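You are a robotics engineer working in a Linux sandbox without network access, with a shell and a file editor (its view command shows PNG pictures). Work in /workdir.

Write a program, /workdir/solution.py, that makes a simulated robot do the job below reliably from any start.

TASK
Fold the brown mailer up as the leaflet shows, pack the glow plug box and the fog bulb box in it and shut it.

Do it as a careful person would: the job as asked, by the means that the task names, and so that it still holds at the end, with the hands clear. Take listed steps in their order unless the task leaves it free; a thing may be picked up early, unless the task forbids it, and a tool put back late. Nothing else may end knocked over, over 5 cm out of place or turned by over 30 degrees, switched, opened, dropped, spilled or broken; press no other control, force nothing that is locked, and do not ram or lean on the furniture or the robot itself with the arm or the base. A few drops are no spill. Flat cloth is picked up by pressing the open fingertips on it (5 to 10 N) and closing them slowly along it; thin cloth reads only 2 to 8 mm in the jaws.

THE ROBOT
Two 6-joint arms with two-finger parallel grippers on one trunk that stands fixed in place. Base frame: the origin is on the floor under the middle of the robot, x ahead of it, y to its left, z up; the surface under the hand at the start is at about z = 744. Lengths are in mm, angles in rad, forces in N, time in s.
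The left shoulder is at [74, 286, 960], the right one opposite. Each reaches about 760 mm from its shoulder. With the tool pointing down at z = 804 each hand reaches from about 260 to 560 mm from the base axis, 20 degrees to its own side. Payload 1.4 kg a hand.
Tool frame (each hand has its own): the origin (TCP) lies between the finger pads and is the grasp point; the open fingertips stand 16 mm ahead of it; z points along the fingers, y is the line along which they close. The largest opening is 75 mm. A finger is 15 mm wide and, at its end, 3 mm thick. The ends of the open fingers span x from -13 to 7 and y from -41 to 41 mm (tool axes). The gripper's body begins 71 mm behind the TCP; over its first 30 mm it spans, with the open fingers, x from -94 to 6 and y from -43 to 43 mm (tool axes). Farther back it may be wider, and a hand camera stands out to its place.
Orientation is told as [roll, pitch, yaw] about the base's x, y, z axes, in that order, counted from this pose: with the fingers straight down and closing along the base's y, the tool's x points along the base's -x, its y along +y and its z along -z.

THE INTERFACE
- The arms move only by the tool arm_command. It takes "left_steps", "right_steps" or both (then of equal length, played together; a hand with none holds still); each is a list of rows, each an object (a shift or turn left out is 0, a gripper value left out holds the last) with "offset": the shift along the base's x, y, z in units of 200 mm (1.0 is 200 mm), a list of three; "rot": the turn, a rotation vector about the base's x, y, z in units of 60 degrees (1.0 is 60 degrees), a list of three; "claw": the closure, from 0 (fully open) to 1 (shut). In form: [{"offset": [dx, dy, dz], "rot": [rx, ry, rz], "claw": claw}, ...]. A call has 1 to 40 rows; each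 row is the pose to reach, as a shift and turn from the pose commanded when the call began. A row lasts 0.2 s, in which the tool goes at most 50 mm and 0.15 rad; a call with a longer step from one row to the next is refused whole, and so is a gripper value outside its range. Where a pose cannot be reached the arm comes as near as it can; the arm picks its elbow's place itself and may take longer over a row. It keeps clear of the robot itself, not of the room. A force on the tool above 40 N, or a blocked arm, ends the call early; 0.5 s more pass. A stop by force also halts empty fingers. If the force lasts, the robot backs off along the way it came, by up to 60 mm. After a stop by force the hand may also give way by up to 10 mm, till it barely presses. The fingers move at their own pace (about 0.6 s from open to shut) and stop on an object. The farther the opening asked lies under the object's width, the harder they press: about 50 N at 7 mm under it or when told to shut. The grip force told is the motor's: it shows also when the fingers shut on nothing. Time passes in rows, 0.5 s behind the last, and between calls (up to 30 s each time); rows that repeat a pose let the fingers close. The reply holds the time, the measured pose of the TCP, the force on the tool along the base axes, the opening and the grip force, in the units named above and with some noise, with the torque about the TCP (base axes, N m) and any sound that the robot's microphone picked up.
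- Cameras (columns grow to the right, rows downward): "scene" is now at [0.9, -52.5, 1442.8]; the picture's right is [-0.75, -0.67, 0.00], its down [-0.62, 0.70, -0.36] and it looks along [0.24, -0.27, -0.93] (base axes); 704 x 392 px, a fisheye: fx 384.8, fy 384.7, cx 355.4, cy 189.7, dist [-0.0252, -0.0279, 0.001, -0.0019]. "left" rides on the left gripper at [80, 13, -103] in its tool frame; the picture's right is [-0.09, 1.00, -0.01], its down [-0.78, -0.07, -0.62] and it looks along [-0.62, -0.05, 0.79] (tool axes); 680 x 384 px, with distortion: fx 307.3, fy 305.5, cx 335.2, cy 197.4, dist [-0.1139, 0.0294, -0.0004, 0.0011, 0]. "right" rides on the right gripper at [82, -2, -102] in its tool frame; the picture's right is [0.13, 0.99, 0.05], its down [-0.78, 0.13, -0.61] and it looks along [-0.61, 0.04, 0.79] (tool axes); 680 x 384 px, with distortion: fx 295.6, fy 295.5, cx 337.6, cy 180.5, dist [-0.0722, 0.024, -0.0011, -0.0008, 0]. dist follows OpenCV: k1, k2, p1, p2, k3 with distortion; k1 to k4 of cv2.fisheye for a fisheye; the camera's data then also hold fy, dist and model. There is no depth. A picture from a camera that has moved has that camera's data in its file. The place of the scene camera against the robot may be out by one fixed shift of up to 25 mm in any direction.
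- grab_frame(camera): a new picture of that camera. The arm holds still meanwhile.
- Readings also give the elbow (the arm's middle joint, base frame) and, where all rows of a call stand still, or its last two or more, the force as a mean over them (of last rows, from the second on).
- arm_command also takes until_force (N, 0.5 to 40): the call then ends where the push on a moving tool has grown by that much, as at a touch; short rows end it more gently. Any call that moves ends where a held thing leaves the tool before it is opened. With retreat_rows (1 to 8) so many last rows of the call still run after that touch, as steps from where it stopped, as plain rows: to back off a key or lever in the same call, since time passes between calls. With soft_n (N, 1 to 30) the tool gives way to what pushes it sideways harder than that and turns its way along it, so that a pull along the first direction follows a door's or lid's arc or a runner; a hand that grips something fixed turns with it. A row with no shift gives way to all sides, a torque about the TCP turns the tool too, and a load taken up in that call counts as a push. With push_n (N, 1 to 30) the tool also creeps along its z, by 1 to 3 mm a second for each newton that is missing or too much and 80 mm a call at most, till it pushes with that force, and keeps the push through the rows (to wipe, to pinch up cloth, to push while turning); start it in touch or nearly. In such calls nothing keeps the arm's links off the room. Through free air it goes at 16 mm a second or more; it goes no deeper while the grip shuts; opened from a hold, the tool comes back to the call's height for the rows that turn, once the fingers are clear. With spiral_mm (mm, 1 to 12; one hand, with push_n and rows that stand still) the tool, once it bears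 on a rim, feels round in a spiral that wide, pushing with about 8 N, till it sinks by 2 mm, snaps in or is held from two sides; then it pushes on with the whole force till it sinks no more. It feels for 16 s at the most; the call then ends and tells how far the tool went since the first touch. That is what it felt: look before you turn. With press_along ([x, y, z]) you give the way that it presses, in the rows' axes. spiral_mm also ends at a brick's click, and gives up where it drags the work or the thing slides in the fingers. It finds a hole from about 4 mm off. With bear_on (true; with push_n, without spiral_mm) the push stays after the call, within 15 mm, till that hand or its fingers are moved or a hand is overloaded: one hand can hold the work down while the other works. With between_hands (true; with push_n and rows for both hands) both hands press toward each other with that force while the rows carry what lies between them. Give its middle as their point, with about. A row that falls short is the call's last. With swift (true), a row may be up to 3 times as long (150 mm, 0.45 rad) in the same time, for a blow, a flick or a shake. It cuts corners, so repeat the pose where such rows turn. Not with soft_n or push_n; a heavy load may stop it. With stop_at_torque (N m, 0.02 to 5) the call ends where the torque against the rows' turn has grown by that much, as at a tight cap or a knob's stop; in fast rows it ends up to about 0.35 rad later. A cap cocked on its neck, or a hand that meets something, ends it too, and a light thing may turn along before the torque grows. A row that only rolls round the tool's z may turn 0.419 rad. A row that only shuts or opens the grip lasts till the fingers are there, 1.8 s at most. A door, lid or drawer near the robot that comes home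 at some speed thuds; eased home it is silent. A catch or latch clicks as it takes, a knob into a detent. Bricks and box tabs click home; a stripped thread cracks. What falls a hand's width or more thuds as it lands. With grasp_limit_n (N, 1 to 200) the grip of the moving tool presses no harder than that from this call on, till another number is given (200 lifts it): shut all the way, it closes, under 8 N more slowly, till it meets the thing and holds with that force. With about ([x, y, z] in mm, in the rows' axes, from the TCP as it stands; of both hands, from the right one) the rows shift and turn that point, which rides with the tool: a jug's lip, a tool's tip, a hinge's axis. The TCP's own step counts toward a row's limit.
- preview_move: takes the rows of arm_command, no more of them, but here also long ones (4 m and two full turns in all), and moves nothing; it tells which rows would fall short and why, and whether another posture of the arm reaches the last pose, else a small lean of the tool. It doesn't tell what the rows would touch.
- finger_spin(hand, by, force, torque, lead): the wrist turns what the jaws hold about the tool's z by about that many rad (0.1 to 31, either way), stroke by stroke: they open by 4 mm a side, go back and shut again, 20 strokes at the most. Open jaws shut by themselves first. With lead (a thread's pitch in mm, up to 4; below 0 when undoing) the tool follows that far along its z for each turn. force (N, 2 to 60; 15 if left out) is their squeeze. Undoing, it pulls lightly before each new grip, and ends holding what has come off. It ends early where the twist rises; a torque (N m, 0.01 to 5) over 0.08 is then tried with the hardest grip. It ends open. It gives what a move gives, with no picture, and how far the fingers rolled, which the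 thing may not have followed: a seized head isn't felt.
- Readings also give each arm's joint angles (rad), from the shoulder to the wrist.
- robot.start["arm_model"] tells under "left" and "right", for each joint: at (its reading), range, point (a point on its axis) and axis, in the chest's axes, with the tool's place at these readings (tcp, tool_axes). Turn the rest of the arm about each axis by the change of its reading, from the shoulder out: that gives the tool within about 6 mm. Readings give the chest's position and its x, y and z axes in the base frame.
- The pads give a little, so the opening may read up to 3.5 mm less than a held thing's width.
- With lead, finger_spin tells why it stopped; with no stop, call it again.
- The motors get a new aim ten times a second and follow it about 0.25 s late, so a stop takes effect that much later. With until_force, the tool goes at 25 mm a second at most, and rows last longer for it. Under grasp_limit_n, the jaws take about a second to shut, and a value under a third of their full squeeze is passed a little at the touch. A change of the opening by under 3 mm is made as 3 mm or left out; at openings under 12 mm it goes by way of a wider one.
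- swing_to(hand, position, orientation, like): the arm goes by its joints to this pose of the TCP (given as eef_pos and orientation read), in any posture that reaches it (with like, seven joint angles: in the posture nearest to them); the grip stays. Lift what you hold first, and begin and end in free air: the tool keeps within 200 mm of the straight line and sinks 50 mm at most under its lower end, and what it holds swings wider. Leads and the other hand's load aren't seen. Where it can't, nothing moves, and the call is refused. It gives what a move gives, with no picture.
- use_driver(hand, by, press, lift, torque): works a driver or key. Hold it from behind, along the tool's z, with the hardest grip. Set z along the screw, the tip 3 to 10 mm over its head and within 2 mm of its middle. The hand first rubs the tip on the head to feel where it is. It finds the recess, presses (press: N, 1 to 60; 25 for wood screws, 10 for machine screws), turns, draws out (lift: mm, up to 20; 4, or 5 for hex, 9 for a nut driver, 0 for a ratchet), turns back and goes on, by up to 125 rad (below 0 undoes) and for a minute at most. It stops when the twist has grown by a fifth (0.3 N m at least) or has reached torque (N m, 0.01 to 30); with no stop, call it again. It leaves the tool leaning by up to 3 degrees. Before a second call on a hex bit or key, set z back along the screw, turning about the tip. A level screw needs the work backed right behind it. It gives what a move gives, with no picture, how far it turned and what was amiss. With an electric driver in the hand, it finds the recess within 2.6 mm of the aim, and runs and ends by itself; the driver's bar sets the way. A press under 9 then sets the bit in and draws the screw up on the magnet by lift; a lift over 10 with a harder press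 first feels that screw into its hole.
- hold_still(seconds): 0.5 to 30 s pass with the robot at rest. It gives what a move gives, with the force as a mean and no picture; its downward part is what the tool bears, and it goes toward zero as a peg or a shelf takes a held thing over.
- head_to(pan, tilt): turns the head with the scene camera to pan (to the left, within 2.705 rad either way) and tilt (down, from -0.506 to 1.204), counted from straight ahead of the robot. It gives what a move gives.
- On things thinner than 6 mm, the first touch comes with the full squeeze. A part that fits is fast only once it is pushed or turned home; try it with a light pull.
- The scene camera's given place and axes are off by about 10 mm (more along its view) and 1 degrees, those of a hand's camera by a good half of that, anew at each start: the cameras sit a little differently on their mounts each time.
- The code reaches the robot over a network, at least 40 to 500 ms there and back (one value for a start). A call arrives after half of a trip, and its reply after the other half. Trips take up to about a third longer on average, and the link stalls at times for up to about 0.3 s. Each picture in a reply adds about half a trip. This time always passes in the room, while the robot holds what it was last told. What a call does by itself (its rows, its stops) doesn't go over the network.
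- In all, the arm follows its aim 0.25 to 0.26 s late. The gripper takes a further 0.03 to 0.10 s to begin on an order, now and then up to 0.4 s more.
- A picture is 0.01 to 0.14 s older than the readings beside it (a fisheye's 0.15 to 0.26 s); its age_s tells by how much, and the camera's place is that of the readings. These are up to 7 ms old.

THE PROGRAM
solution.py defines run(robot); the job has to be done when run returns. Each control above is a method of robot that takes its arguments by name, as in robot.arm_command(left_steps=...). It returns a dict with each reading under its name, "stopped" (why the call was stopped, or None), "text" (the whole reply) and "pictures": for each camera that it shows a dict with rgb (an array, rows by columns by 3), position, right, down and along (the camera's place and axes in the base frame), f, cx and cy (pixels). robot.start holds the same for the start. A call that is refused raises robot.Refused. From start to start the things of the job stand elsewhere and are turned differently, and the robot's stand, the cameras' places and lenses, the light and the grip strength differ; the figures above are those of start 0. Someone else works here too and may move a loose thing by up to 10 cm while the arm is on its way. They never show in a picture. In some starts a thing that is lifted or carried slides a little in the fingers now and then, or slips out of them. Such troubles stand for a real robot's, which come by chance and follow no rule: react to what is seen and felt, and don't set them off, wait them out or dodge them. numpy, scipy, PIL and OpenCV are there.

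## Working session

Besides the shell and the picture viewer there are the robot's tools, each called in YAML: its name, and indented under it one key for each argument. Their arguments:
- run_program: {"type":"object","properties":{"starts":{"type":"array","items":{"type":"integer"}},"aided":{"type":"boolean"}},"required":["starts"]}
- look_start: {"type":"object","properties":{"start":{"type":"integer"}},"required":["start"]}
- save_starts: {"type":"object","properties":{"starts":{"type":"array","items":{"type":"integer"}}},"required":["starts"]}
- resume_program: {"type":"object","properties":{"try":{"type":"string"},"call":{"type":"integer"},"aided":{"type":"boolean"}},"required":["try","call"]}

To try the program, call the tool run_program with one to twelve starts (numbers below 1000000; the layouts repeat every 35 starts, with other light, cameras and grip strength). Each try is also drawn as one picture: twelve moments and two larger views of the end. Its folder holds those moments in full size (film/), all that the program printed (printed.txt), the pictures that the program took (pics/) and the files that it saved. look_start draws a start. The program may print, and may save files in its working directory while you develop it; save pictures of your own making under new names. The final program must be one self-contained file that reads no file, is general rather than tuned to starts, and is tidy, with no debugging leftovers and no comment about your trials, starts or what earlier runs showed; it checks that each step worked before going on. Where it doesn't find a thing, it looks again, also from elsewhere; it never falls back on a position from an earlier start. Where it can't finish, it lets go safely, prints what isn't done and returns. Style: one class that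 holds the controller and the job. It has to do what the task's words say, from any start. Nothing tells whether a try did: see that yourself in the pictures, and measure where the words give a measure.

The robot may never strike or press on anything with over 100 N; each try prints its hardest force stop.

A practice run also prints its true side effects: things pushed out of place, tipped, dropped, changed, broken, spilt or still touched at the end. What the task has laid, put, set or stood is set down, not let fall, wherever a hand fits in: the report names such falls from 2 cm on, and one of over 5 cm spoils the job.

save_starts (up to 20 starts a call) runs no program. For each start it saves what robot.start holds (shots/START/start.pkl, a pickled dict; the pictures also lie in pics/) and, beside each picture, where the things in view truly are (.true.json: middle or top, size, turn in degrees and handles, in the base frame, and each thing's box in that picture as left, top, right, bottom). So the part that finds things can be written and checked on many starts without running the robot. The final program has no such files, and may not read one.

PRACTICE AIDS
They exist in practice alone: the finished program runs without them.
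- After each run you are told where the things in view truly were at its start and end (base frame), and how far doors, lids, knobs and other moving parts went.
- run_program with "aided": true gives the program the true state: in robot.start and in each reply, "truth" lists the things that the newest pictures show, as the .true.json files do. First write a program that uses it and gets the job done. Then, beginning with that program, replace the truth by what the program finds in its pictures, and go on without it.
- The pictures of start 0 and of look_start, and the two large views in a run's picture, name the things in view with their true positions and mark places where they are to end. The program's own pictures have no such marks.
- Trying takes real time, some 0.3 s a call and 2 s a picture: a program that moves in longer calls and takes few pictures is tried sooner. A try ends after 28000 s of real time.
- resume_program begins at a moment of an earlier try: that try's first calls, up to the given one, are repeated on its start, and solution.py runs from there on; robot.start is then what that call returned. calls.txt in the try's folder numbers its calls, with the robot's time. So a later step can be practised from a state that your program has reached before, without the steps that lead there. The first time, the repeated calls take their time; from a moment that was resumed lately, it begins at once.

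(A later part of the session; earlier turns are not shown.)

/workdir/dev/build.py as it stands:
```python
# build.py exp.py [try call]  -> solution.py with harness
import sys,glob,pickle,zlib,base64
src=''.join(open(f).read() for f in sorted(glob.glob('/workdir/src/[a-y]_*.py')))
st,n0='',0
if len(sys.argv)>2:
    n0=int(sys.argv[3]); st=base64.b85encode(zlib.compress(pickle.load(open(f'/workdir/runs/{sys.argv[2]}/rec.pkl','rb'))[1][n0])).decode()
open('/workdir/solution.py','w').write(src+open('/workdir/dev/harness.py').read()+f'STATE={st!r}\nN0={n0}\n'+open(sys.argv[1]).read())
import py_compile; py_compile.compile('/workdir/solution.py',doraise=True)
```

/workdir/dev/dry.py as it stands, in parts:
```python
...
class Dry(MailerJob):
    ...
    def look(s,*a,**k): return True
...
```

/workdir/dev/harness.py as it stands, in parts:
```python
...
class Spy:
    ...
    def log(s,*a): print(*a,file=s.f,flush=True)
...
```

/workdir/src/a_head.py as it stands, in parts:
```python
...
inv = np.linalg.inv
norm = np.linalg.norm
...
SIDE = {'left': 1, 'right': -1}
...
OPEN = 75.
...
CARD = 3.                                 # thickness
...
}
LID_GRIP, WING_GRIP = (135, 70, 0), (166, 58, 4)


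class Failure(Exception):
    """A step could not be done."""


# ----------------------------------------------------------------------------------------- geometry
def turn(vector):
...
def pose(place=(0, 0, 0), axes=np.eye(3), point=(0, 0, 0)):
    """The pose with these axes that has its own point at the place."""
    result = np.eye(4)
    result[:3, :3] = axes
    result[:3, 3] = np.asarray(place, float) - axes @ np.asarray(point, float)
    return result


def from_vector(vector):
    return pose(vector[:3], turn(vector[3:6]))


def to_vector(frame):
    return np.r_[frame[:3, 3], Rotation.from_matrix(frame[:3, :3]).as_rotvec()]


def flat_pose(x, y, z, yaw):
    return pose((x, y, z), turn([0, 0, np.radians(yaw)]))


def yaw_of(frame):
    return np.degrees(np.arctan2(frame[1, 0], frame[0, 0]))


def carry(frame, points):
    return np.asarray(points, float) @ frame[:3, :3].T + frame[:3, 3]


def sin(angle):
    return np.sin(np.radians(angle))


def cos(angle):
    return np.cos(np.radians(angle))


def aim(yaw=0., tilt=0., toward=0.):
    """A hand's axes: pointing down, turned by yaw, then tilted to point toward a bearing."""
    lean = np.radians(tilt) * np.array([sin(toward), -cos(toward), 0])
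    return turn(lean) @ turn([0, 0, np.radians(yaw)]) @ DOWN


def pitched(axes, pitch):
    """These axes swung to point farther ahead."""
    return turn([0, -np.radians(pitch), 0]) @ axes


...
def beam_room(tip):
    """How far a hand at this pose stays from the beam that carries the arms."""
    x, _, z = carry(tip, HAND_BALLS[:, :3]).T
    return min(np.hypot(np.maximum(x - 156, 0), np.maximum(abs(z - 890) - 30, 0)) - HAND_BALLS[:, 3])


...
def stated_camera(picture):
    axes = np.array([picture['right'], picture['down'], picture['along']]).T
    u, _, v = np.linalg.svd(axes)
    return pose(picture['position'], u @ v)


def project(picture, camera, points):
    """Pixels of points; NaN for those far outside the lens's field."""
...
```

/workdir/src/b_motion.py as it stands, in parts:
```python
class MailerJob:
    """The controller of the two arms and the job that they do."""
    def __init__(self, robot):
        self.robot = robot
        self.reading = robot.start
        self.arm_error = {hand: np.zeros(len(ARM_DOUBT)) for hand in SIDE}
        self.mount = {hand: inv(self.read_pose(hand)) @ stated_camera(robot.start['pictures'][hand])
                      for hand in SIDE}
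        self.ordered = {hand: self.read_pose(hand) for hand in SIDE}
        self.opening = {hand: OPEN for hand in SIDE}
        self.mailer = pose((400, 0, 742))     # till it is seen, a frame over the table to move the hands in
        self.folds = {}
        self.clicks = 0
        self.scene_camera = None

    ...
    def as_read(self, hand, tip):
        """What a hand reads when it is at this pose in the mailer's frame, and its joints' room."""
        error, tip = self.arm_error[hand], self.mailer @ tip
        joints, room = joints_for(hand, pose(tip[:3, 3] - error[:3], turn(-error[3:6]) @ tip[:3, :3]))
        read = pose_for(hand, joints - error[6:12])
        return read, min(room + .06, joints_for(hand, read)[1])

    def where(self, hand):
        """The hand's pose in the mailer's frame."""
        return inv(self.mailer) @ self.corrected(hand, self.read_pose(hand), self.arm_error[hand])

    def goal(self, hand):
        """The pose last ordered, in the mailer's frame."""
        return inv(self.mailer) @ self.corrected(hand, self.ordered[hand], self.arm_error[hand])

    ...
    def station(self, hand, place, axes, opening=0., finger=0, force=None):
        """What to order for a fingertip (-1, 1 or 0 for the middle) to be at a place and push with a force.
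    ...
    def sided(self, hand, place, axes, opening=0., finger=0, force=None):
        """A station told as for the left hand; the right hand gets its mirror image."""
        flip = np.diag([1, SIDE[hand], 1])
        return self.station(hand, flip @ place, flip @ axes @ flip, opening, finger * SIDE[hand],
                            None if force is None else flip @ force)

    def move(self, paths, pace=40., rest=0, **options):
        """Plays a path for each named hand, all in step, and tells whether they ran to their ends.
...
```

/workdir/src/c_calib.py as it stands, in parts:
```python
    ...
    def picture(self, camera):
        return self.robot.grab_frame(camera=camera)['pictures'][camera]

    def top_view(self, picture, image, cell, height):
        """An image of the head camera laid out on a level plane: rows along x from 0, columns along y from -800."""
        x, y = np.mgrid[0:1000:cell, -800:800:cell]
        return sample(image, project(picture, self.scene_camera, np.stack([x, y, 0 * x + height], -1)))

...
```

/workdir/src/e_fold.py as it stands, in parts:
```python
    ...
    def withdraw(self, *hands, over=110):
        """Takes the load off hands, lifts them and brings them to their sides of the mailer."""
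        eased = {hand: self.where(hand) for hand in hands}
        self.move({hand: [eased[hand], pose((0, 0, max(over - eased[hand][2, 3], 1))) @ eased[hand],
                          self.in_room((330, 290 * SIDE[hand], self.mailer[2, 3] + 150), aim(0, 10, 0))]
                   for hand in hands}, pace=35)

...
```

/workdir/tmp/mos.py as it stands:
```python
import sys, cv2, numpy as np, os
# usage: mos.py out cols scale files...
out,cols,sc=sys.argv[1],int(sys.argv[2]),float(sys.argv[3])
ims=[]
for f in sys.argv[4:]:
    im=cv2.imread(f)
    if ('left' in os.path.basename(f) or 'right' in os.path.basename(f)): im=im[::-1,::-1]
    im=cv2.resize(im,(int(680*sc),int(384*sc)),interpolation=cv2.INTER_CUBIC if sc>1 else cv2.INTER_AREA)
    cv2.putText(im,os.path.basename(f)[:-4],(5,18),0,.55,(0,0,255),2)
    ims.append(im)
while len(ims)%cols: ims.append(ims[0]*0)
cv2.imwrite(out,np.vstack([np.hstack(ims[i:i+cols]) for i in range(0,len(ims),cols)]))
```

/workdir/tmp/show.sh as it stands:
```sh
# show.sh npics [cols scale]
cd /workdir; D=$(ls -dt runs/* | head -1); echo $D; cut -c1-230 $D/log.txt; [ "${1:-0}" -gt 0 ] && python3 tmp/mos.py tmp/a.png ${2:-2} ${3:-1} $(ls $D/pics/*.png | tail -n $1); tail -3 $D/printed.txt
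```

View /workdir/tmp/a.png

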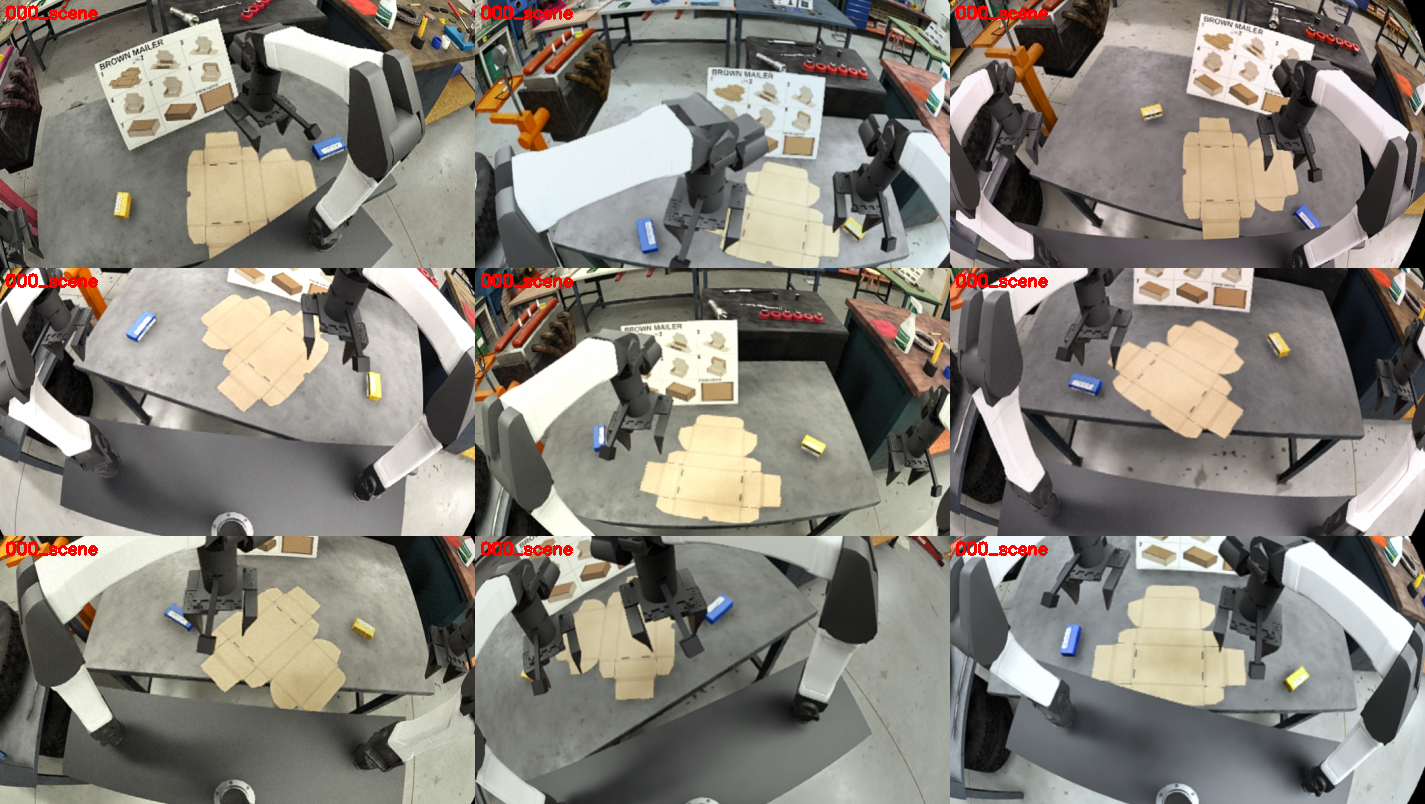

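```bash
cd /workdir && python3 - <<'E'
s=open('src/a_head.py').read()
s=s.replace('''LID_GRIP, WING_GRIP = (135, 70, 0), (166, 58, 4)
''','''LID_GRIP, WING_GRIP = (135, 70, 0), (166, 58, 4)

# ---------------------------------------------------------------------------------------- the boxes
FOG, GLOW = 'fog bulb box', 'glow plug box'
BOX_HUE = {FOG: 50, GLOW: 223}
BOX_SIZE = {FOG: np.array([75., 38, 28]), GLOW: np.array([100., 45, 26])}     # give or take a tenth
BOX_CORNERS = np.array([(x, y, z) for x in (-.5, .5) for y in (-.5, .5) for z in (0, 1)])
''')
s=s.rstrip('\n')+'''


def colour_patches(picture, hue):
    """The convex outlines of the patches that have a hue and far more colour than card has."""
    rgb = picture['rgb'].astype(np.float32) + 6
    grey = np.ptp(rgb, axis=2) < .2 * rgb.max(2)
    rgb /= np.median((rgb / rgb.mean(2, keepdims=True))[grey], 0)
    hues, strength, _ = cv2.split(cv2.cvtColor(cv2.GaussianBlur(rgb, (0, 0), .7), cv2.COLOR_RGB2HSV))
    strength *= (abs(hues - hue) < 20) & (rgb.max(2) > 40)
    count, labels, stats, _ = cv2.connectedComponentsWithStats(np.uint8(strength > .42))
    patches = []
    for label in 1 + np.flatnonzero(stats[1:, cv2.CC_STAT_AREA] > 60):
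        core = labels == label
        near = cv2.dilate(np.uint8(core), np.ones((7, 7))) > 0
        fine = cv2.resize(strength * near, None, fx=3, fy=3) > .55 * np.percentile(strength[core], 70)
        patches.append((cv2.convexHull(cv2.findNonZero(np.uint8(fine)))[:, 0] - 1) / 3)
    return patches


def fit_box(picture, camera, patch, guess, size, doubt):
    """The pose and size of the box whose outline is the patch's, and by how many pixels they differ.

    The doubt tells how far shift, turn and scale may be from the guess."""
    ways = np.array([cos(np.arange(0, 360, 10)), sin(np.arange(0, 360, 10))])
    extent, farthest = (patch @ ways).max(0), patch[(patch @ ways).argmax(0)]
    whole = ((farthest > 2) & (farthest < np.array(picture['rgb'].shape[1::-1]) - 3)).all(1)

    def unpack(x):
        return guess @ from_vector(x[:6] * doubt[:6]), size * (1 + x[6] * doubt[6])

    def misses(x):
        box, scaled = unpack(x)
        miss = (project(picture, camera, carry(box, BOX_CORNERS * scaled)) @ ways).max(0) - extent
        return np.r_[x, np.nan_to_num(np.where(whole, miss, np.minimum(miss, 0)), nan=99.) / 2]

    fit = least_squares(misses, np.zeros(7), loss='soft_l1', max_nfev=30)
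    return *unpack(fit.x), 2 * np.sqrt(np.mean(fit.fun ** 2))


def on_level(picture, camera, pixel, height):
    """The point of a level plane that shows at a pixel."""
    def point(slopes):
        return carry(camera, (*slopes, 1))

    ray = point(least_squares(lambda slopes: project(picture, camera, point(slopes)) - pixel, (0, 0)).x) - camera[:3, 3]
    return camera[:3, 3] + ray * (height - camera[2, 3]) / min(ray[2], -.01)


'''
open('src/a_head.py','w').write(s)
E
cat > tmp/lib.py <<'E'
import glob,json,pickle
exec(''.join(open(f).read() for f in sorted(glob.glob('/workdir/src/[a-y]_*.py'))))
np.set_printoptions(precision=1,suppress=True,linewidth=220)
def load(f):
    p=json.load(open(f[:-4]+'.json')); p['rgb']=cv2.imread(f)[...,::-1].copy(); return p
E
cat > tmp/t1.py <<'E'
exec(open('/workdir/tmp/lib.py').read())
import time
R=[];t0=time.time()
for n in range(35):
    st=pickle.load(open(f'/workdir/shots/{n}/start.pkl','rb'))
    for c,p in st['pictures'].items():
        T={x['name']:x for x in json.load(open(glob.glob(f'/workdir/shots/{n}/pics/*{c}.true.json')[0]))['things']}
        cam=stated_camera(p)
        for k in BOX_HUE:
            got=False
            for patch in colour_patches(p,BOX_HUE[k]):
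                q=on_level(p,cam,(patch.min(0)+patch.max(0))/2,758)
                if not(150<q[0]<800 and abs(q[1])<750): continue
                b,sz,m=min((fit_box(p,cam,patch,flat_pose(*q[:2],744,y),BOX_SIZE[k],(30,30,.3,.003,.003,1,.06)) for y in (0,60,120)),key=lambda r:r[2])
                if k in T and norm(b[:2,3]-T[k]['centre'][:2])<50:
                    got=True; R.append((c=='scene',k==FOG,m,sz[0]/T[k]['size'][0],(yaw_of(b)-T[k]['yaw']+90)%180-90))
                    if m>2.5 and c=='scene' or m>6: print('  poor',n,c,k,R[-1][2:])
                elif m<2.5: print('false',n,c,k,q,sz,m)
            if k in T and not got and 'box' in T[k]: print('miss',n,c,k,T[k]['box'])
R=np.array(R); print(time.time()-t0)
np.set_printoptions(precision=2)
for a in(0,1):
  for b in (0,1):
    r=R[(R[:,0]==a)&(R[:,1]==b)]; print(a,b,len(r),np.percentile(r[:,2:],[5,25,50,75,95],axis=0).T.round(2).tolist())
E
python3 tmp/t1.py; cat runs/064_start10/pics/352_scene.json
```

```text
  poor 0 scene fog bulb box (np.float64(2.9472012348190817), np.float64(0.44611734760251937), np.float64(-74.71366525551787))
false 0 right fog bulb box [ 730.8 -290.6  758. ] [57.2 29.  21.4] 2.2669337406931658
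false 0 right fog bulb box [ 777.9 -171.4  758. ] [78.1 39.6 29.2] 1.2932534202410981
false 1 right fog bulb box [ 647.4 -246.3  758. ] [87.9 44.5 32.8] 1.977038428395226
false 1 left fog bulb box [ 683.5 -313.1  758. ] [71.1 36.  26.5] 0.8129418738217041
false 1 left fog bulb box [ 686.8 -166.9  758. ] [66.2 33.5 24.7] 1.1311405018436322
  poor 2 scene fog bulb box (np.float64(2.8179832084593377), np.float64(0.4797685457695698), np.float64(84.8874529060302))
false 2 right fog bulb box [785.  148.3 758. ] [62.3 31.6 23.3] 1.835019555852343
false 3 right glow plug box [328.7 192.1 758. ] [84.9 38.2 22.1] 1.6539794095146867
miss 3 right glow plug box [586, 141, 669, 205]
false 3 left fog bulb box [ 774.  -174.2  758. ] [84.9 43.  31.7] 1.5903815095219012
false 3 left fog bulb box [775.9 -69.3 758. ] [83.5 42.3 31.2] 1.3926555961792777
false 3 left fog bulb box [781.6  73.9 758. ] [73.9 37.4 27.6] 1.9064018543108712
false 4 right glow plug box [526.2 152.3 758. ] [81.7 36.8 21.2] 1.4291129778244933
miss 4 right glow plug box [632, 228, 664, 271]
false 5 scene fog bulb box [ 774.5 -135.5  758. ] [73.6 37.3 27.5] 1.9438620626849936
false 5 scene fog bulb box [ 717.3 -269.5  758. ] [83.8 42.5 31.3] 1.6413703409794858
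false 5 scene fog bulb box [ 676.1 -386.7  758. ] [90.2 45.7 33.7] 1.8544156804861525
false 5 right fog bulb box [ 693.8 -362.7  758. ] [96.7 49.  36.1] 2.1584472989492287
false 5 right fog bulb box [ 748.9 -254.1  758. ] [102.3  51.8  38.2] 2.149024205239793
false 5 right fog bulb box [631.1 117.4 758. ] [49.9 25.3 18.6] 2.1935576784539643
miss 5 right fog bulb box [482, 270, 518, 293]
false 5 left fog bulb box [ 765.7 -185.2  758. ] [71.4 36.2 26.7] 1.1527925302453153
false 8 scene fog bulb box [ 778.  -131.1  758. ] [69.8 35.4 26.1] 1.5032460095742615
false 9 left fog bulb box [710.5 -12.8 758. ] [53.9 27.3 20.1] 1.9926559642968547
false 9 left fog bulb box [731.3 111.3 758. ] [77.  39.  28.7] 1.981136674314306
false 10 scene fog bulb box [ 749.7 -163.   758. ] [109.1  55.3  40.7] 2.4911506512233506
false 10 scene fog bulb box [756.9 -21.3 758. ] [87.  44.1 32.5] 1.9206142650402913
false 10 right fog bulb box [ 726.2 -142.4  758. ] [108.3  54.9  40.4] 2.3221503706407827
false 10 right fog bulb box [714.9 -42.8 758. ] [57.7 29.2 21.5] 2.204521218904617
false 10 left fog bulb box [780.9 -46.8 758. ] [44.2 22.4 16.5] 2.297926550097239
false 12 scene fog bulb box [ 584.2 -249.7  758. ] [54.6 27.7 20.4] 1.8124991561248207
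miss 12 scene fog bulb box [481, 244, 520, 279]
miss 12 right fog bulb box [464, 225, 487, 250]
false 13 scene fog bulb box [753.4 174.5 758. ] [86.  43.6 32.1] 1.7261858089163484
false 13 scene fog bulb box [732.7 300.5 758. ] [71.3 36.1 26.6] 1.9921775088736757
false 13 scene fog bulb box [689.  440.8 758. ] [71.1 36.  26.5] 1.379434044960795
  poor 13 scene glow plug box (np.float64(2.971029412926774), np.float64(0.45893484038468163), np.float64(4.8048052798800285))
false 13 left fog bulb box [ 447.3 -390.6  758. ] [74.8 37.9 27.9] 0.5130601415384669
false 13 left fog bulb box [670.8 125.5 758. ] [65.2 33.1 24.4] 2.028436085977589
false 13 left glow plug box [ 624.9 -408.9  758. ] [53.2 23.9 13.8] 2.475426073899891
false 13 left glow plug box [ 662.3 -371.2  758. ] [63.7 28.7 16.6] 2.090074458805825
false 13 left glow plug box [ 652.2 -395.1  758. ] [55.7 25.1 14.5] 2.491778444192053
false 14 scene fog bulb box [798.9 -49.5 758. ] [94.1 47.7 35.1] 1.421895728209299
false 14 right fog bulb box [ 753.6 -171.7  758. ] [104.2  52.8  38.9] 2.169426994589793
false 14 right fog bulb box [775.3 -34.2 758. ] [94.5 47.9 35.3] 2.1188239593952245
false 15 left fog bulb box [ 511.3 -500.5  758. ] [72.5 36.7 27.1] 1.1910098887063068
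false 15 left fog bulb box [771.9 155.  758. ] [90.4 45.8 33.8] 1.8217106447899298
miss 16 scene glow plug box [113, 254, 123, 269]
false 18 left fog bulb box [ 741.9 -180.4  758. ] [84.8 42.9 31.6] 1.3110047197842791
false 18 left fog bulb box [ 761.2 -111.8  758. ] [64.7 32.8 24.1] 1.1948283297731614
false 18 left fog bulb box [771.5  12.9 758. ] [59.2 30.  22.1] 1.2489308806874366
false 19 scene fog bulb box [786.1 186.2 758. ] [76.5 38.8 28.6] 1.9652243939860112
false 19 scene fog bulb box [793.1  33.9 758. ] [88.3 44.8 33. ] 1.7677839671901356
false 19 right fog bulb box [780.7 289.9 758. ] [80.6 40.8 30.1] 1.3184601913532579
false 19 left fog bulb box [730.2 130.7 758. ] [56.2 28.5 21. ] 1.868028334214107
false 19 left fog bulb box [727.8  17.6 758. ] [64.6 32.7 24.1] 1.096754012876463
miss 19 left glow plug box [214, 244, 223, 257]
false 20 scene fog bulb box [767.4 196.5 758. ] [75.8 38.4 28.3] 2.160338284345859
false 20 scene fog bulb box [788.4  74.3 758. ] [49.4 25.  18.4] 2.028152251209442
miss 20 scene fog bulb box [180, 373, 224, 422]
miss 20 right fog bulb box [693, 83, 705, 105]
false 20 left fog bulb box [719.9 200.3 758. ] [76.4 38.7 28.5] 2.1395755559488676
false 20 left fog bulb box [742.  73. 758.] [56.5 28.6 21.1] 1.7701663781561203
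miss 20 left fog bulb box [364, -18, 414, -1]
false 22 scene fog bulb box [797.  131.8 758. ] [57.6 29.2 21.5] 1.7771174929292053
false 22 scene fog bulb box [775.9 404.9 758. ] [74.7 37.9 27.9] 1.4205336548877878
false 22 right fog bulb box [785.9 379.4 758. ] [48.6 24.6 18.1] 2.017220775770269
miss 23 right fog bulb box [493, 255, 515, 273]
false 23 left fog bulb box [510.7 -39.  758. ] [56.2 28.5 21. ] 2.352151807302149
miss 23 left fog bulb box [40, 227, 79, 261]
false 25 right glow plug box [326.7 296.3 758. ] [82.2 37.  21.4] 1.1376053548061258
miss 25 right glow plug box [599, 110, 673, 176]
miss 25 left fog bulb box [-62, 90, -14, 165]
  poor 26 scene fog bulb box (np.float64(2.7239047898833286), np.float64(0.5296975106545558), np.float64(-5.035342452890262))
false 26 right fog bulb box [754.2  43.3 758. ] [47.6 24.1 17.8] 2.018752844397217
false 26 right fog bulb box [761.6 731.2 758. ] [54.6 27.7 20.4] 1.7230045428484921
false 26 right fog bulb box [787.5  91.6 758. ] [77.9 39.5 29.1] 1.692596137444567
miss 26 right fog bulb box [569, 175, 601, 218]
miss 26 left glow plug box [-39, 164, 41, 230]
false 27 scene fog bulb box [ 753.8 -286.9  758. ] [93.6 47.4 34.9] 1.4051539055567954
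false 27 left fog bulb box [ 657.1 -302.6  758. ] [97.  49.2 36.2] 2.140705940405193
false 27 left fog bulb box [ 698.5 -219.2  758. ] [76.1 38.5 28.4] 0.9323157571473462
false 27 left fog bulb box [ 744.1 -127.3  758. ] [49.4 25.  18.4] 2.3041815331532995
false 28 scene fog bulb box [790.4 140.2 758. ] [71.  36.  26.5] 1.6062048915599931
false 28 scene fog bulb box [773.1  -3.6 758. ] [82.6 41.9 30.9] 1.775863416513095
false 28 scene fog bulb box [ 761.1 -138.8  758. ] [103.2  52.3  38.5] 2.061508405698112
  poor 28 scene fog bulb box (np.float64(2.683984191762988), np.float64(0.5568707819768903), np.float64(-65.68681879227023))
false 28 left fog bulb box [777.8  -7.9 758. ] [75.1 38.1 28. ] 1.7143391362734481
false 28 left fog bulb box [794.3 127.4 758. ] [79.3 40.2 29.6] 2.354585319264856
false 29 scene fog bulb box [ 768.7 -201.3  758. ] [67.7 34.3 25.3] 1.1570299080474717
false 29 scene fog bulb box [750.9 120.7 758. ] [74.  37.5 27.6] 1.7474737113087533
miss 29 right glow plug box [685, 183, 713, 224]
false 30 scene fog bulb box [673.2 310.5 758. ] [73.8 37.4 27.5] 1.9185067260691235
false 30 scene fog bulb box [701.2 166.9 758. ] [84.9 43.  31.7] 1.8347908192868967
false 30 scene fog bulb box [731.1  35.5 758. ] [108.2  54.8  40.4] 2.4130371027842714
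false 30 scene glow plug box [ 758.3 -590.7  758. ] [129.6  58.3  33.7] 1.8393212128094536
false 30 left fog bulb box [730.5  86.  758. ] [83.8 42.5 31.3] 1.878308529378909
  poor 31 scene fog bulb box (np.float64(2.6914375447025045), np.float64(0.5165961900626213), np.float64(-65.293083727664))
false 31 right fog bulb box [716.8  68.4 758. ] [63.6 32.2 23.7] 1.499830029348976
false 31 right fog bulb box [725.4 -33.9 758. ] [43.3 21.9 16.2] 2.3594009039103208
miss 31 right fog bulb box [676, 247, 700, 280]
false 31 left fog bulb box [ 745.6 -138.6  758. ] [73.4 37.2 27.4] 1.1651717178333796
false 31 left fog bulb box [769.9 -15.4 758. ] [52.6 26.6 19.6] 1.9782837235631887
false 32 scene fog bulb box [676.4 254.3 758. ] [64.2 32.5 24. ] 1.5136956816097629
false 32 left fog bulb box [719.3 223.2 758. ] [80.8 41.  30.2] 2.2735246955347668
false 32 left fog bulb box [771.5  88.1 758. ] [49.8 25.2 18.6] 1.9858568962317613
false 33 scene fog bulb box [777.   75.8 758. ] [88.7 44.9 33.1] 1.2610644696269069
false 33 scene fog bulb box [766.6 -69.4 758. ] [104.3  52.9  39. ] 2.1424447203061825
false 33 left fog bulb box [ 394.  -507.4  758. ] [74.6 37.8 27.9] 0.5116905531559208
false 33 left fog bulb box [734.2 168.2 758. ] [78.2 39.6 29.2] 2.1083815318254846
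false 33 left fog bulb box [708.2 -81.5 758. ] [86.6 43.9 32.3] 1.6723986068280807
false 33 left fog bulb box [719.7  24.5 758. ] [85.7 43.4 32. ] 1.4931816031114367
false 33 left fog bulb box [691.9  48.  758. ] [50.7 25.7 18.9] 2.360844591548187
false 33 left glow plug box [ 309.7 -325.4  758. ] [89.7 40.4 23.3] 0.6951810320271793
miss 33 left glow plug box [2, 131, 96, 170]
miss 34 scene fog bulb box [348, 270, 382, 293]
false 34 left fog bulb box [ 709.8 -359.6  758. ] [92.3 46.8 34.5] 1.5200243675978584
false 34 left fog bulb box [ 747.6 -285.6  758. ] [75. 38. 28.] 0.9484219592119076
false 34 left fog bulb box [ 796.9 -170.3  758. ] [64.1 32.5 23.9] 1.0463028759966355
miss 34 left fog bulb box [124, 261, 165, 289]
26.167045831680298
0 0 42 [[0.48, 0.59, 0.71, 1.36, 3.4], [0.54, 0.91, 0.94, 0.97, 1.0], [-30.96, -4.54, 0.22, 2.6, 6.7]]
0 1 47 [[0.48, 0.73, 1.23, 2.41, 3.36], [0.57, 0.8, 0.9, 0.95, 1.01], [-19.74, -3.82, 1.52, 6.27, 44.83]]
1 0 34 [[0.36, 0.47, 0.68, 1.52, 1.97], [0.8, 0.9, 0.96, 0.99, 1.01], [-5.86, -1.43, 0.51, 3.73, 12.37]]
1 1 34 [[0.46, 0.67, 0.92, 2.35, 2.76], [0.5, 0.71, 0.94, 0.97, 1.0], [-65.84, -3.53, -0.34, 1.69, 16.6]]
{"position": [42.2, -0.1, 1456.4], "right": [0.0005, -1.0, -0.0001], "down": [-0.857, -0.0004, -0.5154], "along": [0.5154, 0.0003, -0.857], "f": 403.7, "cx": 340.4, "cy": 199.2, "fy": 403.6, "dist": [-0.0634, -0.0255, 0.0026, -0.0013], "model": "fisheye", "age_s": 0.182}
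```

```bash
cd /workdir && cat > tmp/t2.py <<'E'
exec(open('/workdir/tmp/lib.py').read())
R=[];C=[]
for n in range(35):
    st=pickle.load(open(f'/workdir/shots/{n}/start.pkl','rb'))
    for c,p in st['pictures'].items():
        T={x['name']:x for x in json.load(open(glob.glob(f'/workdir/shots/{n}/pics/*{c}.true.json')[0]))['things']}
        rgb = p['rgb'].astype(np.float32) + 6
        grey = np.ptp(rgb, axis=2) < .2 * rgb.max(2)
        rgb /= np.median((rgb / rgb.mean(2, keepdims=True))[grey], 0)
        H,S,V = cv2.split(cv2.cvtColor(cv2.GaussianBlur(rgb, (0, 0), .7), cv2.COLOR_RGB2HSV))
        if 'box' in T.get('brown mailer',{}):
            l,t,r,b=np.maximum(T['brown mailer']['box'],0); m=S[t:b,l:r]>.1
            if m.sum()>300: C.append((c=='scene',np.median(H[t:b,l:r][m]),np.median(S[t:b,l:r][m]),np.median(V[t:b,l:r][m])))
        for k in BOX_HUE:
            cnt,lab,stt,cen=cv2.connectedComponentsWithStats(np.uint8((S>.35)&(abs(H-BOX_HUE[k])<25)&(V>40)))
            for i in range(1,cnt):
                if stt[i,4]<80: continue
                q=on_level(p,stated_camera(p),cen[i],758)
                if not(150<q[0]<800 and abs(q[1])<750): continue
                bx=T.get(k,{}).get('box',[0]*4); true=bx[0]<cen[i][0]<bx[2] and bx[1]<cen[i][1]<bx[3]
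                R.append((k==FOG,true,c=='scene',np.median(H[lab==i]),np.percentile(S[lab==i],70),np.percentile(V[lab==i],70)))
R=np.array(R);C=np.array(C)
for k in (1,0):
  for t in (1,0):
    for sc in (1,0):
        r=R[(R[:,0]==k)&(R[:,1]==t)&(R[:,2]==sc)]
        if len(r): print('fog' if k else 'glow','true' if t else 'false','scene' if sc else 'hand',len(r),np.percentile(r[:,3:],[0,5,50,95,100],axis=0).T.round(2).tolist())
for sc in (1,0): print('card',sc,np.percentile(C[C[:,0]==sc][:,1:],[0,5,50,95,100],axis=0).T.round(2).tolist())
E
python3 tmp/t2.py
```

```text
fog true scene 37 [[39.65, 43.8, 52.54, 61.57, 63.87], [0.38, 0.42, 0.56, 0.72, 0.77], [160.24, 190.06, 239.06, 261.18, 261.83]]
fog true hand 52 [[37.28, 40.38, 49.73, 56.79, 62.72], [0.44, 0.48, 0.66, 0.87, 0.92], [130.85, 157.61, 240.45, 260.0, 261.69]]
fog false scene 64 [[26.43, 28.02, 31.66, 35.81, 37.22], [0.36, 0.37, 0.42, 0.74, 0.96], [47.94, 118.08, 173.23, 212.9, 234.2]]
fog false hand 147 [[25.29, 26.18, 32.9, 38.08, 48.3], [0.35, 0.36, 0.42, 0.73, 0.96], [45.11, 105.86, 181.31, 210.81, 248.01]]
glow true scene 35 [[215.63, 219.27, 222.69, 226.04, 227.03], [0.46, 0.47, 0.53, 0.63, 0.67], [151.94, 200.02, 228.76, 262.23, 270.54]]
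glow true hand 48 [[216.42, 220.65, 224.25, 227.64, 228.57], [0.49, 0.5, 0.6, 0.82, 0.86], [103.21, 170.91, 231.6, 263.17, 272.76]]
glow false scene 3 [[207.09, 207.54, 211.59, 217.03, 217.63], [0.38, 0.38, 0.38, 0.39, 0.4], [43.99, 44.01, 44.28, 50.43, 51.12]]
glow false hand 24 [[200.34, 201.25, 207.28, 221.34, 222.04], [0.36, 0.37, 0.37, 0.4, 0.41], [42.34, 43.57, 47.74, 57.96, 59.32]]
card 1 [[33.84, 35.82, 38.98, 44.04, 65.18], [0.15, 0.17, 0.23, 0.26, 0.29], [204.92, 207.59, 229.42, 255.2, 259.69]]
card 0 [[32.91, 35.6, 40.47, 45.98, 59.42], [0.15, 0.17, 0.23, 0.3, 0.31], [184.49, 192.11, 229.15, 255.95, 261.71]]
```

```bash
cd /workdir && python3 - <<'E'
s=open('src/a_head.py').read()
a=s.index('def colour_patches'); b=s.index('def fit_box')
s=s[:a]+'''def colour_patches(picture, hue):
    """The convex outlines of the patches that have a hue and more colour than card has."""
    rgb = picture['rgb'].astype(np.float32) + 6
    grey = np.ptp(rgb, axis=2) < .2 * rgb.max(2)
    rgb /= np.median((rgb / rgb.mean(2, keepdims=True))[grey], 0)
    hues, strength, light = cv2.split(cv2.cvtColor(cv2.GaussianBlur(rgb, (0, 0), .6), cv2.COLOR_RGB2HSV))
    strength *= (abs(hues - hue) < 17) & (light > 60)
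    coloured = strength > .34
    labels = cv2.connectedComponents(cv2.dilate(np.uint8(coloured), np.ones((5, 5))))[1]
    patches = []
    for label in np.flatnonzero(np.bincount(labels[coloured]) > 60):
        core = coloured & (labels == label)
        level = max(.3, .55 * np.percentile(strength[core], 70))
        fine = np.uint8(cv2.resize(strength * (labels == label), None, fx=3, fy=3) > level)
        fine = cv2.morphologyEx(fine, cv2.MORPH_OPEN, np.ones((5, 5)))
        if abs(np.median(hues[core]) - hue) < 13 and fine.any():
            patches.append((cv2.convexHull(cv2.findNonZero(fine))[:, 0] - 1) / 3)
    return patches


'''+s[b:]
s=s.replace("BOX_HUE = {FOG: 50, GLOW: 223}","BOX_HUE = {FOG: 54, GLOW: 223}").replace("(patch @ ways).max(0), patch","(patch @ ways).max(0) + .6, patch")
open('src/a_head.py','w').write(s)
E
sed -i "s/^            if k in T and not got and 'box' in T\[k\]: print/            if k in T and not got and 'box' in T[k] and c=='scene': print/; s/elif m<2.5: print('false',n,c,k,q,sz,m)/elif m<2.5 and (c=='scene' or q[0]>600): print('false',n,c,k,q,sz[0].round(),m.round(1))/" tmp/t1.py; python3 tmp/t1.py | tail -30
```

```text
false 5 right fog bulb box [630.5 117.7 758. ] 53.0 2.0
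false 12 scene fog bulb box [ 571.2 -261.2  758. ] 75.0 0.8
miss 12 scene fog bulb box [481, 244, 520, 279]
  poor 13 scene glow plug box (np.float64(2.94188989463608), np.float64(0.4689027240621486), np.float64(-2.4359862717162883))
miss 16 scene glow plug box [113, 254, 123, 269]
miss 26 scene fog bulb box [68, 195, 88, 212]
false 34 left fog bulb box [619.6  25.5 758. ] 65.0 2.0
19.246317386627197
0 0 42 [[0.47, 0.54, 0.79, 1.14, 3.35], [0.55, 0.92, 0.96, 0.97, 1.01], [-31.42, -5.25, -0.01, 1.92, 6.54]]
0 1 43 [[0.49, 0.72, 1.05, 2.22, 2.96], [0.62, 0.84, 0.94, 0.98, 1.01], [-11.33, -2.52, 1.34, 3.56, 45.72]]
1 0 34 [[0.4, 0.44, 0.57, 1.15, 1.86], [0.82, 0.95, 1.0, 1.01, 1.03], [-4.79, -1.72, -0.01, 1.53, 9.32]]
1 1 33 [[0.43, 0.54, 0.68, 0.82, 2.12], [0.91, 0.96, 0.99, 1.01, 1.04], [-14.52, -1.5, 0.04, 1.29, 3.64]]
```

```bash
cd /workdir && cat > src/f_pack.py <<'E'
    # -------------------------------------------------------------------------------------- boxes
    def find_box(self, kind, camera='scene'):
        """Looks for a box that lies flat, notes its pose and size, and tells whether it showed whole."""
        picture, eye, level, fits = self.picture(camera), self.eye(camera), self.mailer[2, 3], []
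        for patch in colour_patches(picture, BOX_HUE[kind]):
            x, y, _ = on_level(picture, eye, (patch.min(0) + patch.max(0)) / 2, level + 14)
            if 120 < x < 800 and abs(y) < 750:
                fits += [fit_box(picture, eye, patch, flat_pose(x, y, level, yaw), BOX_SIZE[kind], (30, 30, .3, .003, .003, 1, .06))
                         for yaw in (0, 60, 120)]
        fits = [fit for fit in fits if abs(fit[1][0] / BOX_SIZE[kind][0] - 1) < .16 and fit[2] < (1.6 if camera == 'scene' else 4)]
        if fits:
            self.boxes[kind] = min(fits, key=lambda fit: fit[2])[:2]
        return bool(fits)

    def by_box(self, hand, box, pitch, opening=0., height=7., along=3.):
        """A hand's station astride a box with this pose in the room."""
        box = inv(self.mailer) @ box
        return self.station(hand, carry(box, (along, 0, height)), box[:3, :3] @ aim(0, pitch, 0), opening)

    def handier_end(self, hand, box, pitch):
        """The box's pose turned end for end if that suits the hand better, and the room that its joints have then."""
        ends = [box, box @ flat_pose(0, 0, 0, 180)]
        rooms = [min(self.as_read(hand, inv(self.mailer) @ tip)[1], (beam_room(tip) - 20) / 100)
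                 for tip in (end @ pose((3, 0, 10), aim(0, pitch, 0)) for end in ends)]
        return ends[np.argmax(rooms)], max(rooms)

    def holds(self, hand, kind):
        return abs(self.reading[hand + '_gripper_width'] + 1 - self.boxes[kind][1][1]) < 7

    def take_box(self, hand, kind, pitch):
        """Has a close look at a box, picks it up gently and tells whether it is in the jaws."""
        seen = self.handier_end(hand, self.boxes[kind][0], pitch)[0]
        self.move({hand: [self.by_box(hand, seen, 0, OPEN, 80, -25)]}, rest=1)
        if not self.find_box(kind, hand):
            return False
        box, room = self.handier_end(hand, self.boxes[kind][0], pitch)
        if room < 0 or abs(yaw_of(inv(seen) @ box)) > 40:
            return False
        self.move({hand: [self.by_box(hand, box, pitch, OPEN, height) for height in (50, 7)]}, pace=20)
        self.move({hand: [self.by_box(hand, box, pitch)]}, rest=2, grasp_limit_n=BOX_GRIP)
        self.move({hand: [self.by_box(hand, box, pitch, height=22)]}, pace=15)
        return self.holds(hand, kind)

    def box_in_hand(self, hand, kind, pitch):
        """The held box's pose in the hand's frame, as the hand's camera sees it."""
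        guess = inv(pose((3, 0, 7 + 8 * sin(pitch)), aim(0, pitch, 0), (-1.5, 0, 0)))
        picture, eye = self.picture(hand), inv(self.mailer @ self.where(hand)) @ self.eye(hand)
        fits = [fit_box(picture, eye, patch, guess, self.boxes[kind][1], (10, 1, 3, .02, .1, .02, .005))
                for patch in colour_patches(picture, BOX_HUE[kind])]
        log('in hand',[(to_vector(inv(guess)@f[0])*[1,1,1,57,57,57],f[2]) for f in fits])
        return min([(guess, None, 6)] + fits, key=lambda fit: fit[2])[0]

    def put_in(self, hand, kind, pitch, yaw, *places):
        """Sets the held box down on the mailer's floor, slides it to a last place and lets go."""
        axes = pitched(aim(yaw, pitch, yaw), 4 * abs(sin(yaw)))
        self.move({hand: [pose((0, 0, 70)) @ self.goal(hand), self.sided(hand, (-20, 230, 90), aim(0, pitch, 0))]})
        foot = self.box_in_hand(hand, kind, pitch)[:3, 3]
        self.look()
        if not self.holds(hand, kind):
            return False

        def over(place, height):
            return pose((*place, CARD + height), axes, foot)

        self.move({hand: [over((-25, 190 * SIDE[hand]), 78), over(places[0], 72)]})
        self.move({hand: [over(places[0], height) for height in (35, 8, 3)] + [over(places[-1], height) for height in (3, -2)]}, pace=10)
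        held = self.holds(hand, kind)
        self.move({hand: [(self.where(hand), self.reading[hand + '_gripper_width'] + 7)]}, rest=1)
        self.move({hand: [pose(by) @ self.goal(hand) for by in ((0, 0, 30), (0, 0, 75))]}, pace=15)
        self.withdraw(hand)
        return held

E
python3 - <<'E'
s=open('/workdir/src/a_head.py').read()
s=s.replace("BOX_CORNERS =","BOX_GRIP = 12.                                                                # N\nBOX_CORNERS =")
open('/workdir/src/a_head.py','w').write(s)
s=open('/workdir/src/b_motion.py').read()
s=s.replace("        self.folds = {}\n","        self.folds = {}\n        self.boxes = {}\n")
open('/workdir/src/b_motion.py','w').write(s)
s=open('/workdir/src/c_calib.py').read()
s=s.replace('''    def top_view(''','''    def eye(self, camera):
        """Where a camera truly is in the room."""
        if camera == 'scene':
            return self.scene_camera
        return self.mailer @ self.where(camera) @ self.mount[camera] @ from_vector(self.arm_error[camera][12:])

    def top_view(''')
open('/workdir/src/c_calib.py','w').write(s)
s=open('/workdir/dev/harness.py').read()
s+='''
def tbox(s):
    for k in BOX_HUE:
        if k in s.robot.fresh:
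            t=s.robot.T[k]; w=s.t2w@flat_pose(*t['centre'][:2],0,t['yaw']); b=inv(s.mailer)@w
            log('  true',k[:4],b[:2,3],'yaw %.0f'%yaw_of(b),t['size'],t['tilt'],t['foot_top_z'],*(['est err',(s.boxes[k][0]-w)[:2,3],'%.1f'%((yaw_of(inv(w)@s.boxes[k][0])+90)%180-90),s.boxes[k][1]] if k in s.boxes else []))
MailerJob.tbox=tbox
'''
open('/workdir/dev/harness.py','w').write(s)
E
cat > tmp/e.py <<'E'
SHOW=['flap','lid','back wall','front wall']
class Dev(MailerJob):
    def main(s):
        s.boxes={}
        s.look()
        for k in BOX_HUE: log(s.find_box(k))
        s.tbox()
        H={k:'left' if s.boxes[k][0][1,3]>0 else 'right' for k in BOX_HUE}; g=SIDE[H[GLOW]]
        log(s.take_box(H[FOG],FOG,26)); s.tbox()
        W=s.reading[H[FOG]+'_gripper_width']+1
        log(s.put_in(H[FOG],FOG,26,0,(4,-g*(64-W/2))))
        s.look(); s.tbox()
        log(s.take_box(H[GLOW],GLOW,20)); s.tbox()
        L=s.boxes[GLOW][1][0]
        log(s.put_in(H[GLOW],GLOW,20,-90*g,(-3,g*(26+W)/2),(0,g*W/2)))
        s.look(); s.tbox()
E
python3 dev/build.py tmp/e.py 057_start10 247
```

```text
(no output)
```

resume_program:
  try: "057_start10"
  call: 247
  aided: true

```text
start 10: the program ran to its end; ended at 633 s after 31 calls; force stops 0; side effects: none; picture: runs/065_start10/film.png
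truly, at the start (base frame, mm): brown mailer middle [429.0, -73.0, 749.0], turned -90.0 degrees; glow plug box middle [341.0, -331.0, 760.0], turned 115.0 degrees; brown mailer inside top [433.0, -73.0, 751.0], turned -90.0 degrees; fog bulb box middle [407.0, 386.0, 761.0], turned -118.0 degrees; brown mailer right front ear middle [348.0, -193.0, 749.0], turned to -0.0 degrees (shut 90.0, open 0.0); brown mailer left front ear middle [347.0, 46.0, 749.0], turned to -0.0 degrees (shut 90.0, open 0.0); brown mailer right outer wall middle [430.0, -198.0, 749.0], turned to -0.0 degrees (shut 90.0, open 0.0); brown mailer right wall top middle [430.0, -228.0, 749.0], turned to 0.0 degrees (shut 90.0, open 0.0); brown mailer right inner wall middle [430.0, -258.0, 749.0], turned to 0.0 degrees (shut 90.0, open 0.0); brown mailer left inner wall middle [429.0, 111.0, 749.0], turned to 0.0 degrees (shut 90.0, open 0.0); brown mailer left wall top middle [429.0, 81.0, 749.0], turned to 0.0 degrees (shut 90.0, open 0.0); brown mailer left outer wall middle [429.0, 52.0, 749.0], turned to -0.0 degrees (shut 90.0, open 0.0); brown mailer front wall middle [347.0, -74.0, 749.0], turned to 0.0 degrees (shut 90.0, open 0.0); brown mailer right back ear middle [511.0, -193.0, 749.0], turned to 0.0 degrees (shut 90.0, open 0.0); brown mailer left back ear middle [511.0, 46.0, 749.0], turned to 0.0 degrees (shut 90.0, open 0.0); brown mailer back wall middle [512.0, -73.0, 749.0], turned to -0.0 degrees (shut 90.0, open 0.0)
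truly, at the end (base frame, mm): brown mailer middle [437.0, 13.0, 749.0], turned -87.0 degrees; glow plug box middle [437.0, -9.0, 763.0], turned -87.0 degrees; brown mailer inside top [441.0, 13.0, 751.0], turned -87.0 degrees; fog bulb box middle [436.0, 59.0, 764.0], turned -177.0 degrees; brown mailer left wall top middle [433.0, 108.0, 802.0], turned to 90.1 degrees (shut 90.0, open 0.0); brown mailer left front ear middle [401.0, 107.0, 775.0], turned to 89.5 degrees (shut 90.0, open 0.0); brown mailer left outer wall middle [433.0, 112.0, 776.0], turned to 89.5 degrees (shut 90.0, open 0.0); brown mailer left lid wing middle [501.0, 122.0, 857.0], turned to -1.5 degrees (shut 90.0, open 0.0); brown mailer left inner wall middle [433.0, 104.0, 776.0], turned to 89.1 degrees (shut 90.0, open 0.0); brown mailer right wall top middle [442.0, -82.0, 803.0], turned to 81.0 degrees (shut 90.0, open 0.0); brown mailer right outer wall middle [442.0, -85.0, 776.0], turned to 89.5 degrees (shut 90.0, open 0.0); brown mailer right inner wall middle [441.0, -78.0, 777.0], turned to 98.2 degrees (shut 90.0, open 0.0); brown mailer right lid wing middle [510.0, -90.0, 858.0], turned to 0.0 degrees (shut 90.0, open 0.0); brown mailer right back ear middle [474.0, -81.0, 775.0], turned to 89.5 degrees (shut 90.0, open 0.0); brown mailer front wall middle [381.0, 11.0, 776.0], turned to 89.2 degrees (shut 90.0, open 0.0); brown mailer lid middle [505.0, 16.0, 856.0], turned to -9.9 degrees (shut 90.0, open 0.0)
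truly, parts that move: brown mailer right front ear turns from 90 (shut) to 0 (open) degrees: -0 at the start, -0 to 89.5 on the way, 89.5 at the end; brown mailer left front ear turns from 90 (shut) to 0 (open) degrees: -0 at the start, -0 to 89.5 on the way, 89.5 at the end; brown mailer right outer wall turns from 90 (shut) to 0 (open) degrees: -0 at the start, -0 to 89.5 on the way, 89.5 at the end; brown mailer right wall top turns from 90 (shut) to 0 (open) degrees: 0 at the start, 0 to 81 on the way, 81 at the end; brown mailer right inner wall turns from 90 (shut) to 0 (open) degrees: 0 at the start, 0 to 98.2 on the way, 98.2 at the end; brown mailer left inner wall turns from 90 (shut) to 0 (open) degrees: 0 at the start, 0 to 89.1 on the way, 89.1 at the end; brown mailer left wall top turns from 90 (shut) to 0 (open) degrees: 0 at the start, 0 to 90.1 on the way, 90.1 at the end; brown mailer left outer wall turns from 90 (shut) to 0 (open) degrees: -0 at the start, -0 to 89.5 on the way, 89.5 at the end
```

```bash
cd /workdir && sh tmp/show.sh 8 3 .7
```

```text
runs/065_start10
True
True
  true fog  [-13.9 374. ] yaw -121 [72.0, 37.0, 27.0] 0 [748.0, 774.0] est err [ 0.6 -2.3] 0.7 [72.6 36.8 27.1]
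  true glow [-111.3 -339.4] yaw 112 [99.0, 45.0, 24.0] 0 [748.0, 772.0] est err [ 0.7 -0.4] -1.6 [97.4 43.8 25.3]
251 l(-27 349 80) e(-1.5 -0.2 0.9) F(-3 -1 0) w75 M(-8 -3 2|1/0) B=89 F=89 L=-10
253 l(-15 378 10) e(-1.8 1.4 0.0) F(-0 -1 2) w75 M(-8 -3 2|1/0) B=89 F=89 L=-10
254 l(-15 378 10) e(0.1 1.1 -0.2) F(-2 0 1) w36 M(-8 -3 2|1/0) B=89 F=89 L=-10
255 l(-15 378 25) e(-0.5 0.6 -1.7) F(-0 -1 -1) w36 M(-8 -3 2|1/0) B=89 F=89 L=-10
True
  true fog  [-14. 373.] yaw -121 [72.0, 37.0, 27.0] 0 [760.0, 788.0] est err [-2.5  3.3] -0.0 [70.8 35.9 26.4]
  true glow [-111.3 -339.4] yaw 112 [99.0, 45.0, 24.0] 0 [748.0, 772.0] est err [ 0.7 -0.4] -1.6 [97.4 43.8 25.3]
256 l(-21 230 93) e(-2.0 2.9 -0.3) F(-1 0 -1) w36 M(-8 -3 2|1/0) B=89 F=89 L=-10
in hand [(array([ 2. , -0.2, -0.7, -0.1,  0.5,  0.3]), np.float64(0.6312048906883544))]
259 l(4 46 86) e(-0.3 -0.8 1.1) F(-2 2 1) w36 M(-8 -3 2|1/0) B=89 F=89 L=-10
260 l(4 46 12) e(-0.2 0.2 2.2) F(-2 2 5) w36 M(-8 -3 2|1/0) B=89 F=89 L=-10
261 l(3 46 14) e(-1.2 2.0 -0.8) F(-0 -2 0) w43 M(-8 -3 2|1/0) B=89 F=89 L=-10
262 l(3 46 89) e(0.1 1.3 -2.3) F(0 -2 -2) w43 M(-8 -3 2|1/0) B=89 F=89 L=-10
263 l(-103 278 150) e(0.1 2.1 -0.4) F(-0 -0 0) w43 M(-8 -3 2|1/0) B=89 F=89 L=-10
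True
  true fog  [ 0.6 44.8] yaw 179 [72.0, 37.0, 27.0] 0 [751.0, 777.0] est err [-31.2 330.4] 60.0 [70.8 35.9 26.4]
  true glow [-111.4 -339.6] yaw 112 [99.0, 45.0, 24.0] 0 [748.0, 772.0] est err [ 0.7 -0.4] -1.6 [97.4 43.8 25.3]
265 r(-120 -315 80) e(-2.6 0.3 0.0) F(0 -1 1) w75 M(-8 -3 2|1/0) F=89 L=-10
267 r(-111 -343 9) e(-1.0 -0.1 -1.2) F(-2 -0 1) w75 M(-8 -3 2|1/0) F=89 L=-10
268 r(-111 -343 9) e(-1.0 -0.2 -1.4) F(-0 0 0) w44 M(-8 -3 2|1/0) F=89 L=-10
269 r(-111 -343 24) e(-2.0 -0.0 -2.7) F(0 1 -1) w44 M(-8 -3 2|1/0) F=89 L=-10
True
  true fog  [ 0.6 44.8] yaw 179 [72.0, 37.0, 27.0] 0 [751.0, 777.0] est err [-31.2 330.4] 60.0 [70.8 35.9 26.4]
  true glow [-113.4 -339.5] yaw 112 [99.0, 45.0, 24.0] 0 [761.0, 786.0] est err [ 1.8 -1.8] -0.6 [96.3 43.3 25. ]
270 r(-21 -230 92) e(-3.0 -1.7 -1.7) F(-3 -1 -2) w44 M(-8 -3 2|1/0) B=89 F=89 L=-10
in hand [(array([ 2.2, -0.1, -0.1, -0.7,  1. , -0.3]), np.float64(0.775923986532087))]
273 r(-4 -32 84) e(-0.4 1.6 -0.9) F(1 -0 -1) w44 M(-8 -3 2|1/0) B=89 F=89 L=-10
274 r(-1 -19 10) e(-1.4 -0.9 2.2) F(-2 -2 6) w44 M(-8 -3 2|1/0) B=89 F=89 L=-10
275 r(-2 -20 12) e(-1.0 -0.1 -2.0) F(1 1 0) w51 M(-8 -3 2|1/0) B=89 F=89 L=-10
276 r(-2 -20 87) e(-1.1 0.0 -4.3) F(0 -0 -1) w51 M(-8 -3 2|1/0) B=89 F=89 L=-10
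277 r(-128 -301 150) e(0.9 0.7 -2.8) F(2 -0 1) w51 M(-8 -3 2|1/0) 
True
  true fog  [ 0.7 46. ] yaw -180 [72.0, 37.0, 27.0] 0 [751.0, 777.0] est err [-31.2 329.4] 59.0 [70.8 35.9 26.4]
  true glow [ -1.3 -22. ] yaw -90 [99.0, 45.0, 24.0] 0 [751.0, 775.0] est err [ -96.5 -323.7] 21.4 [96.3 43.3 25. ]
t= 632.8
```

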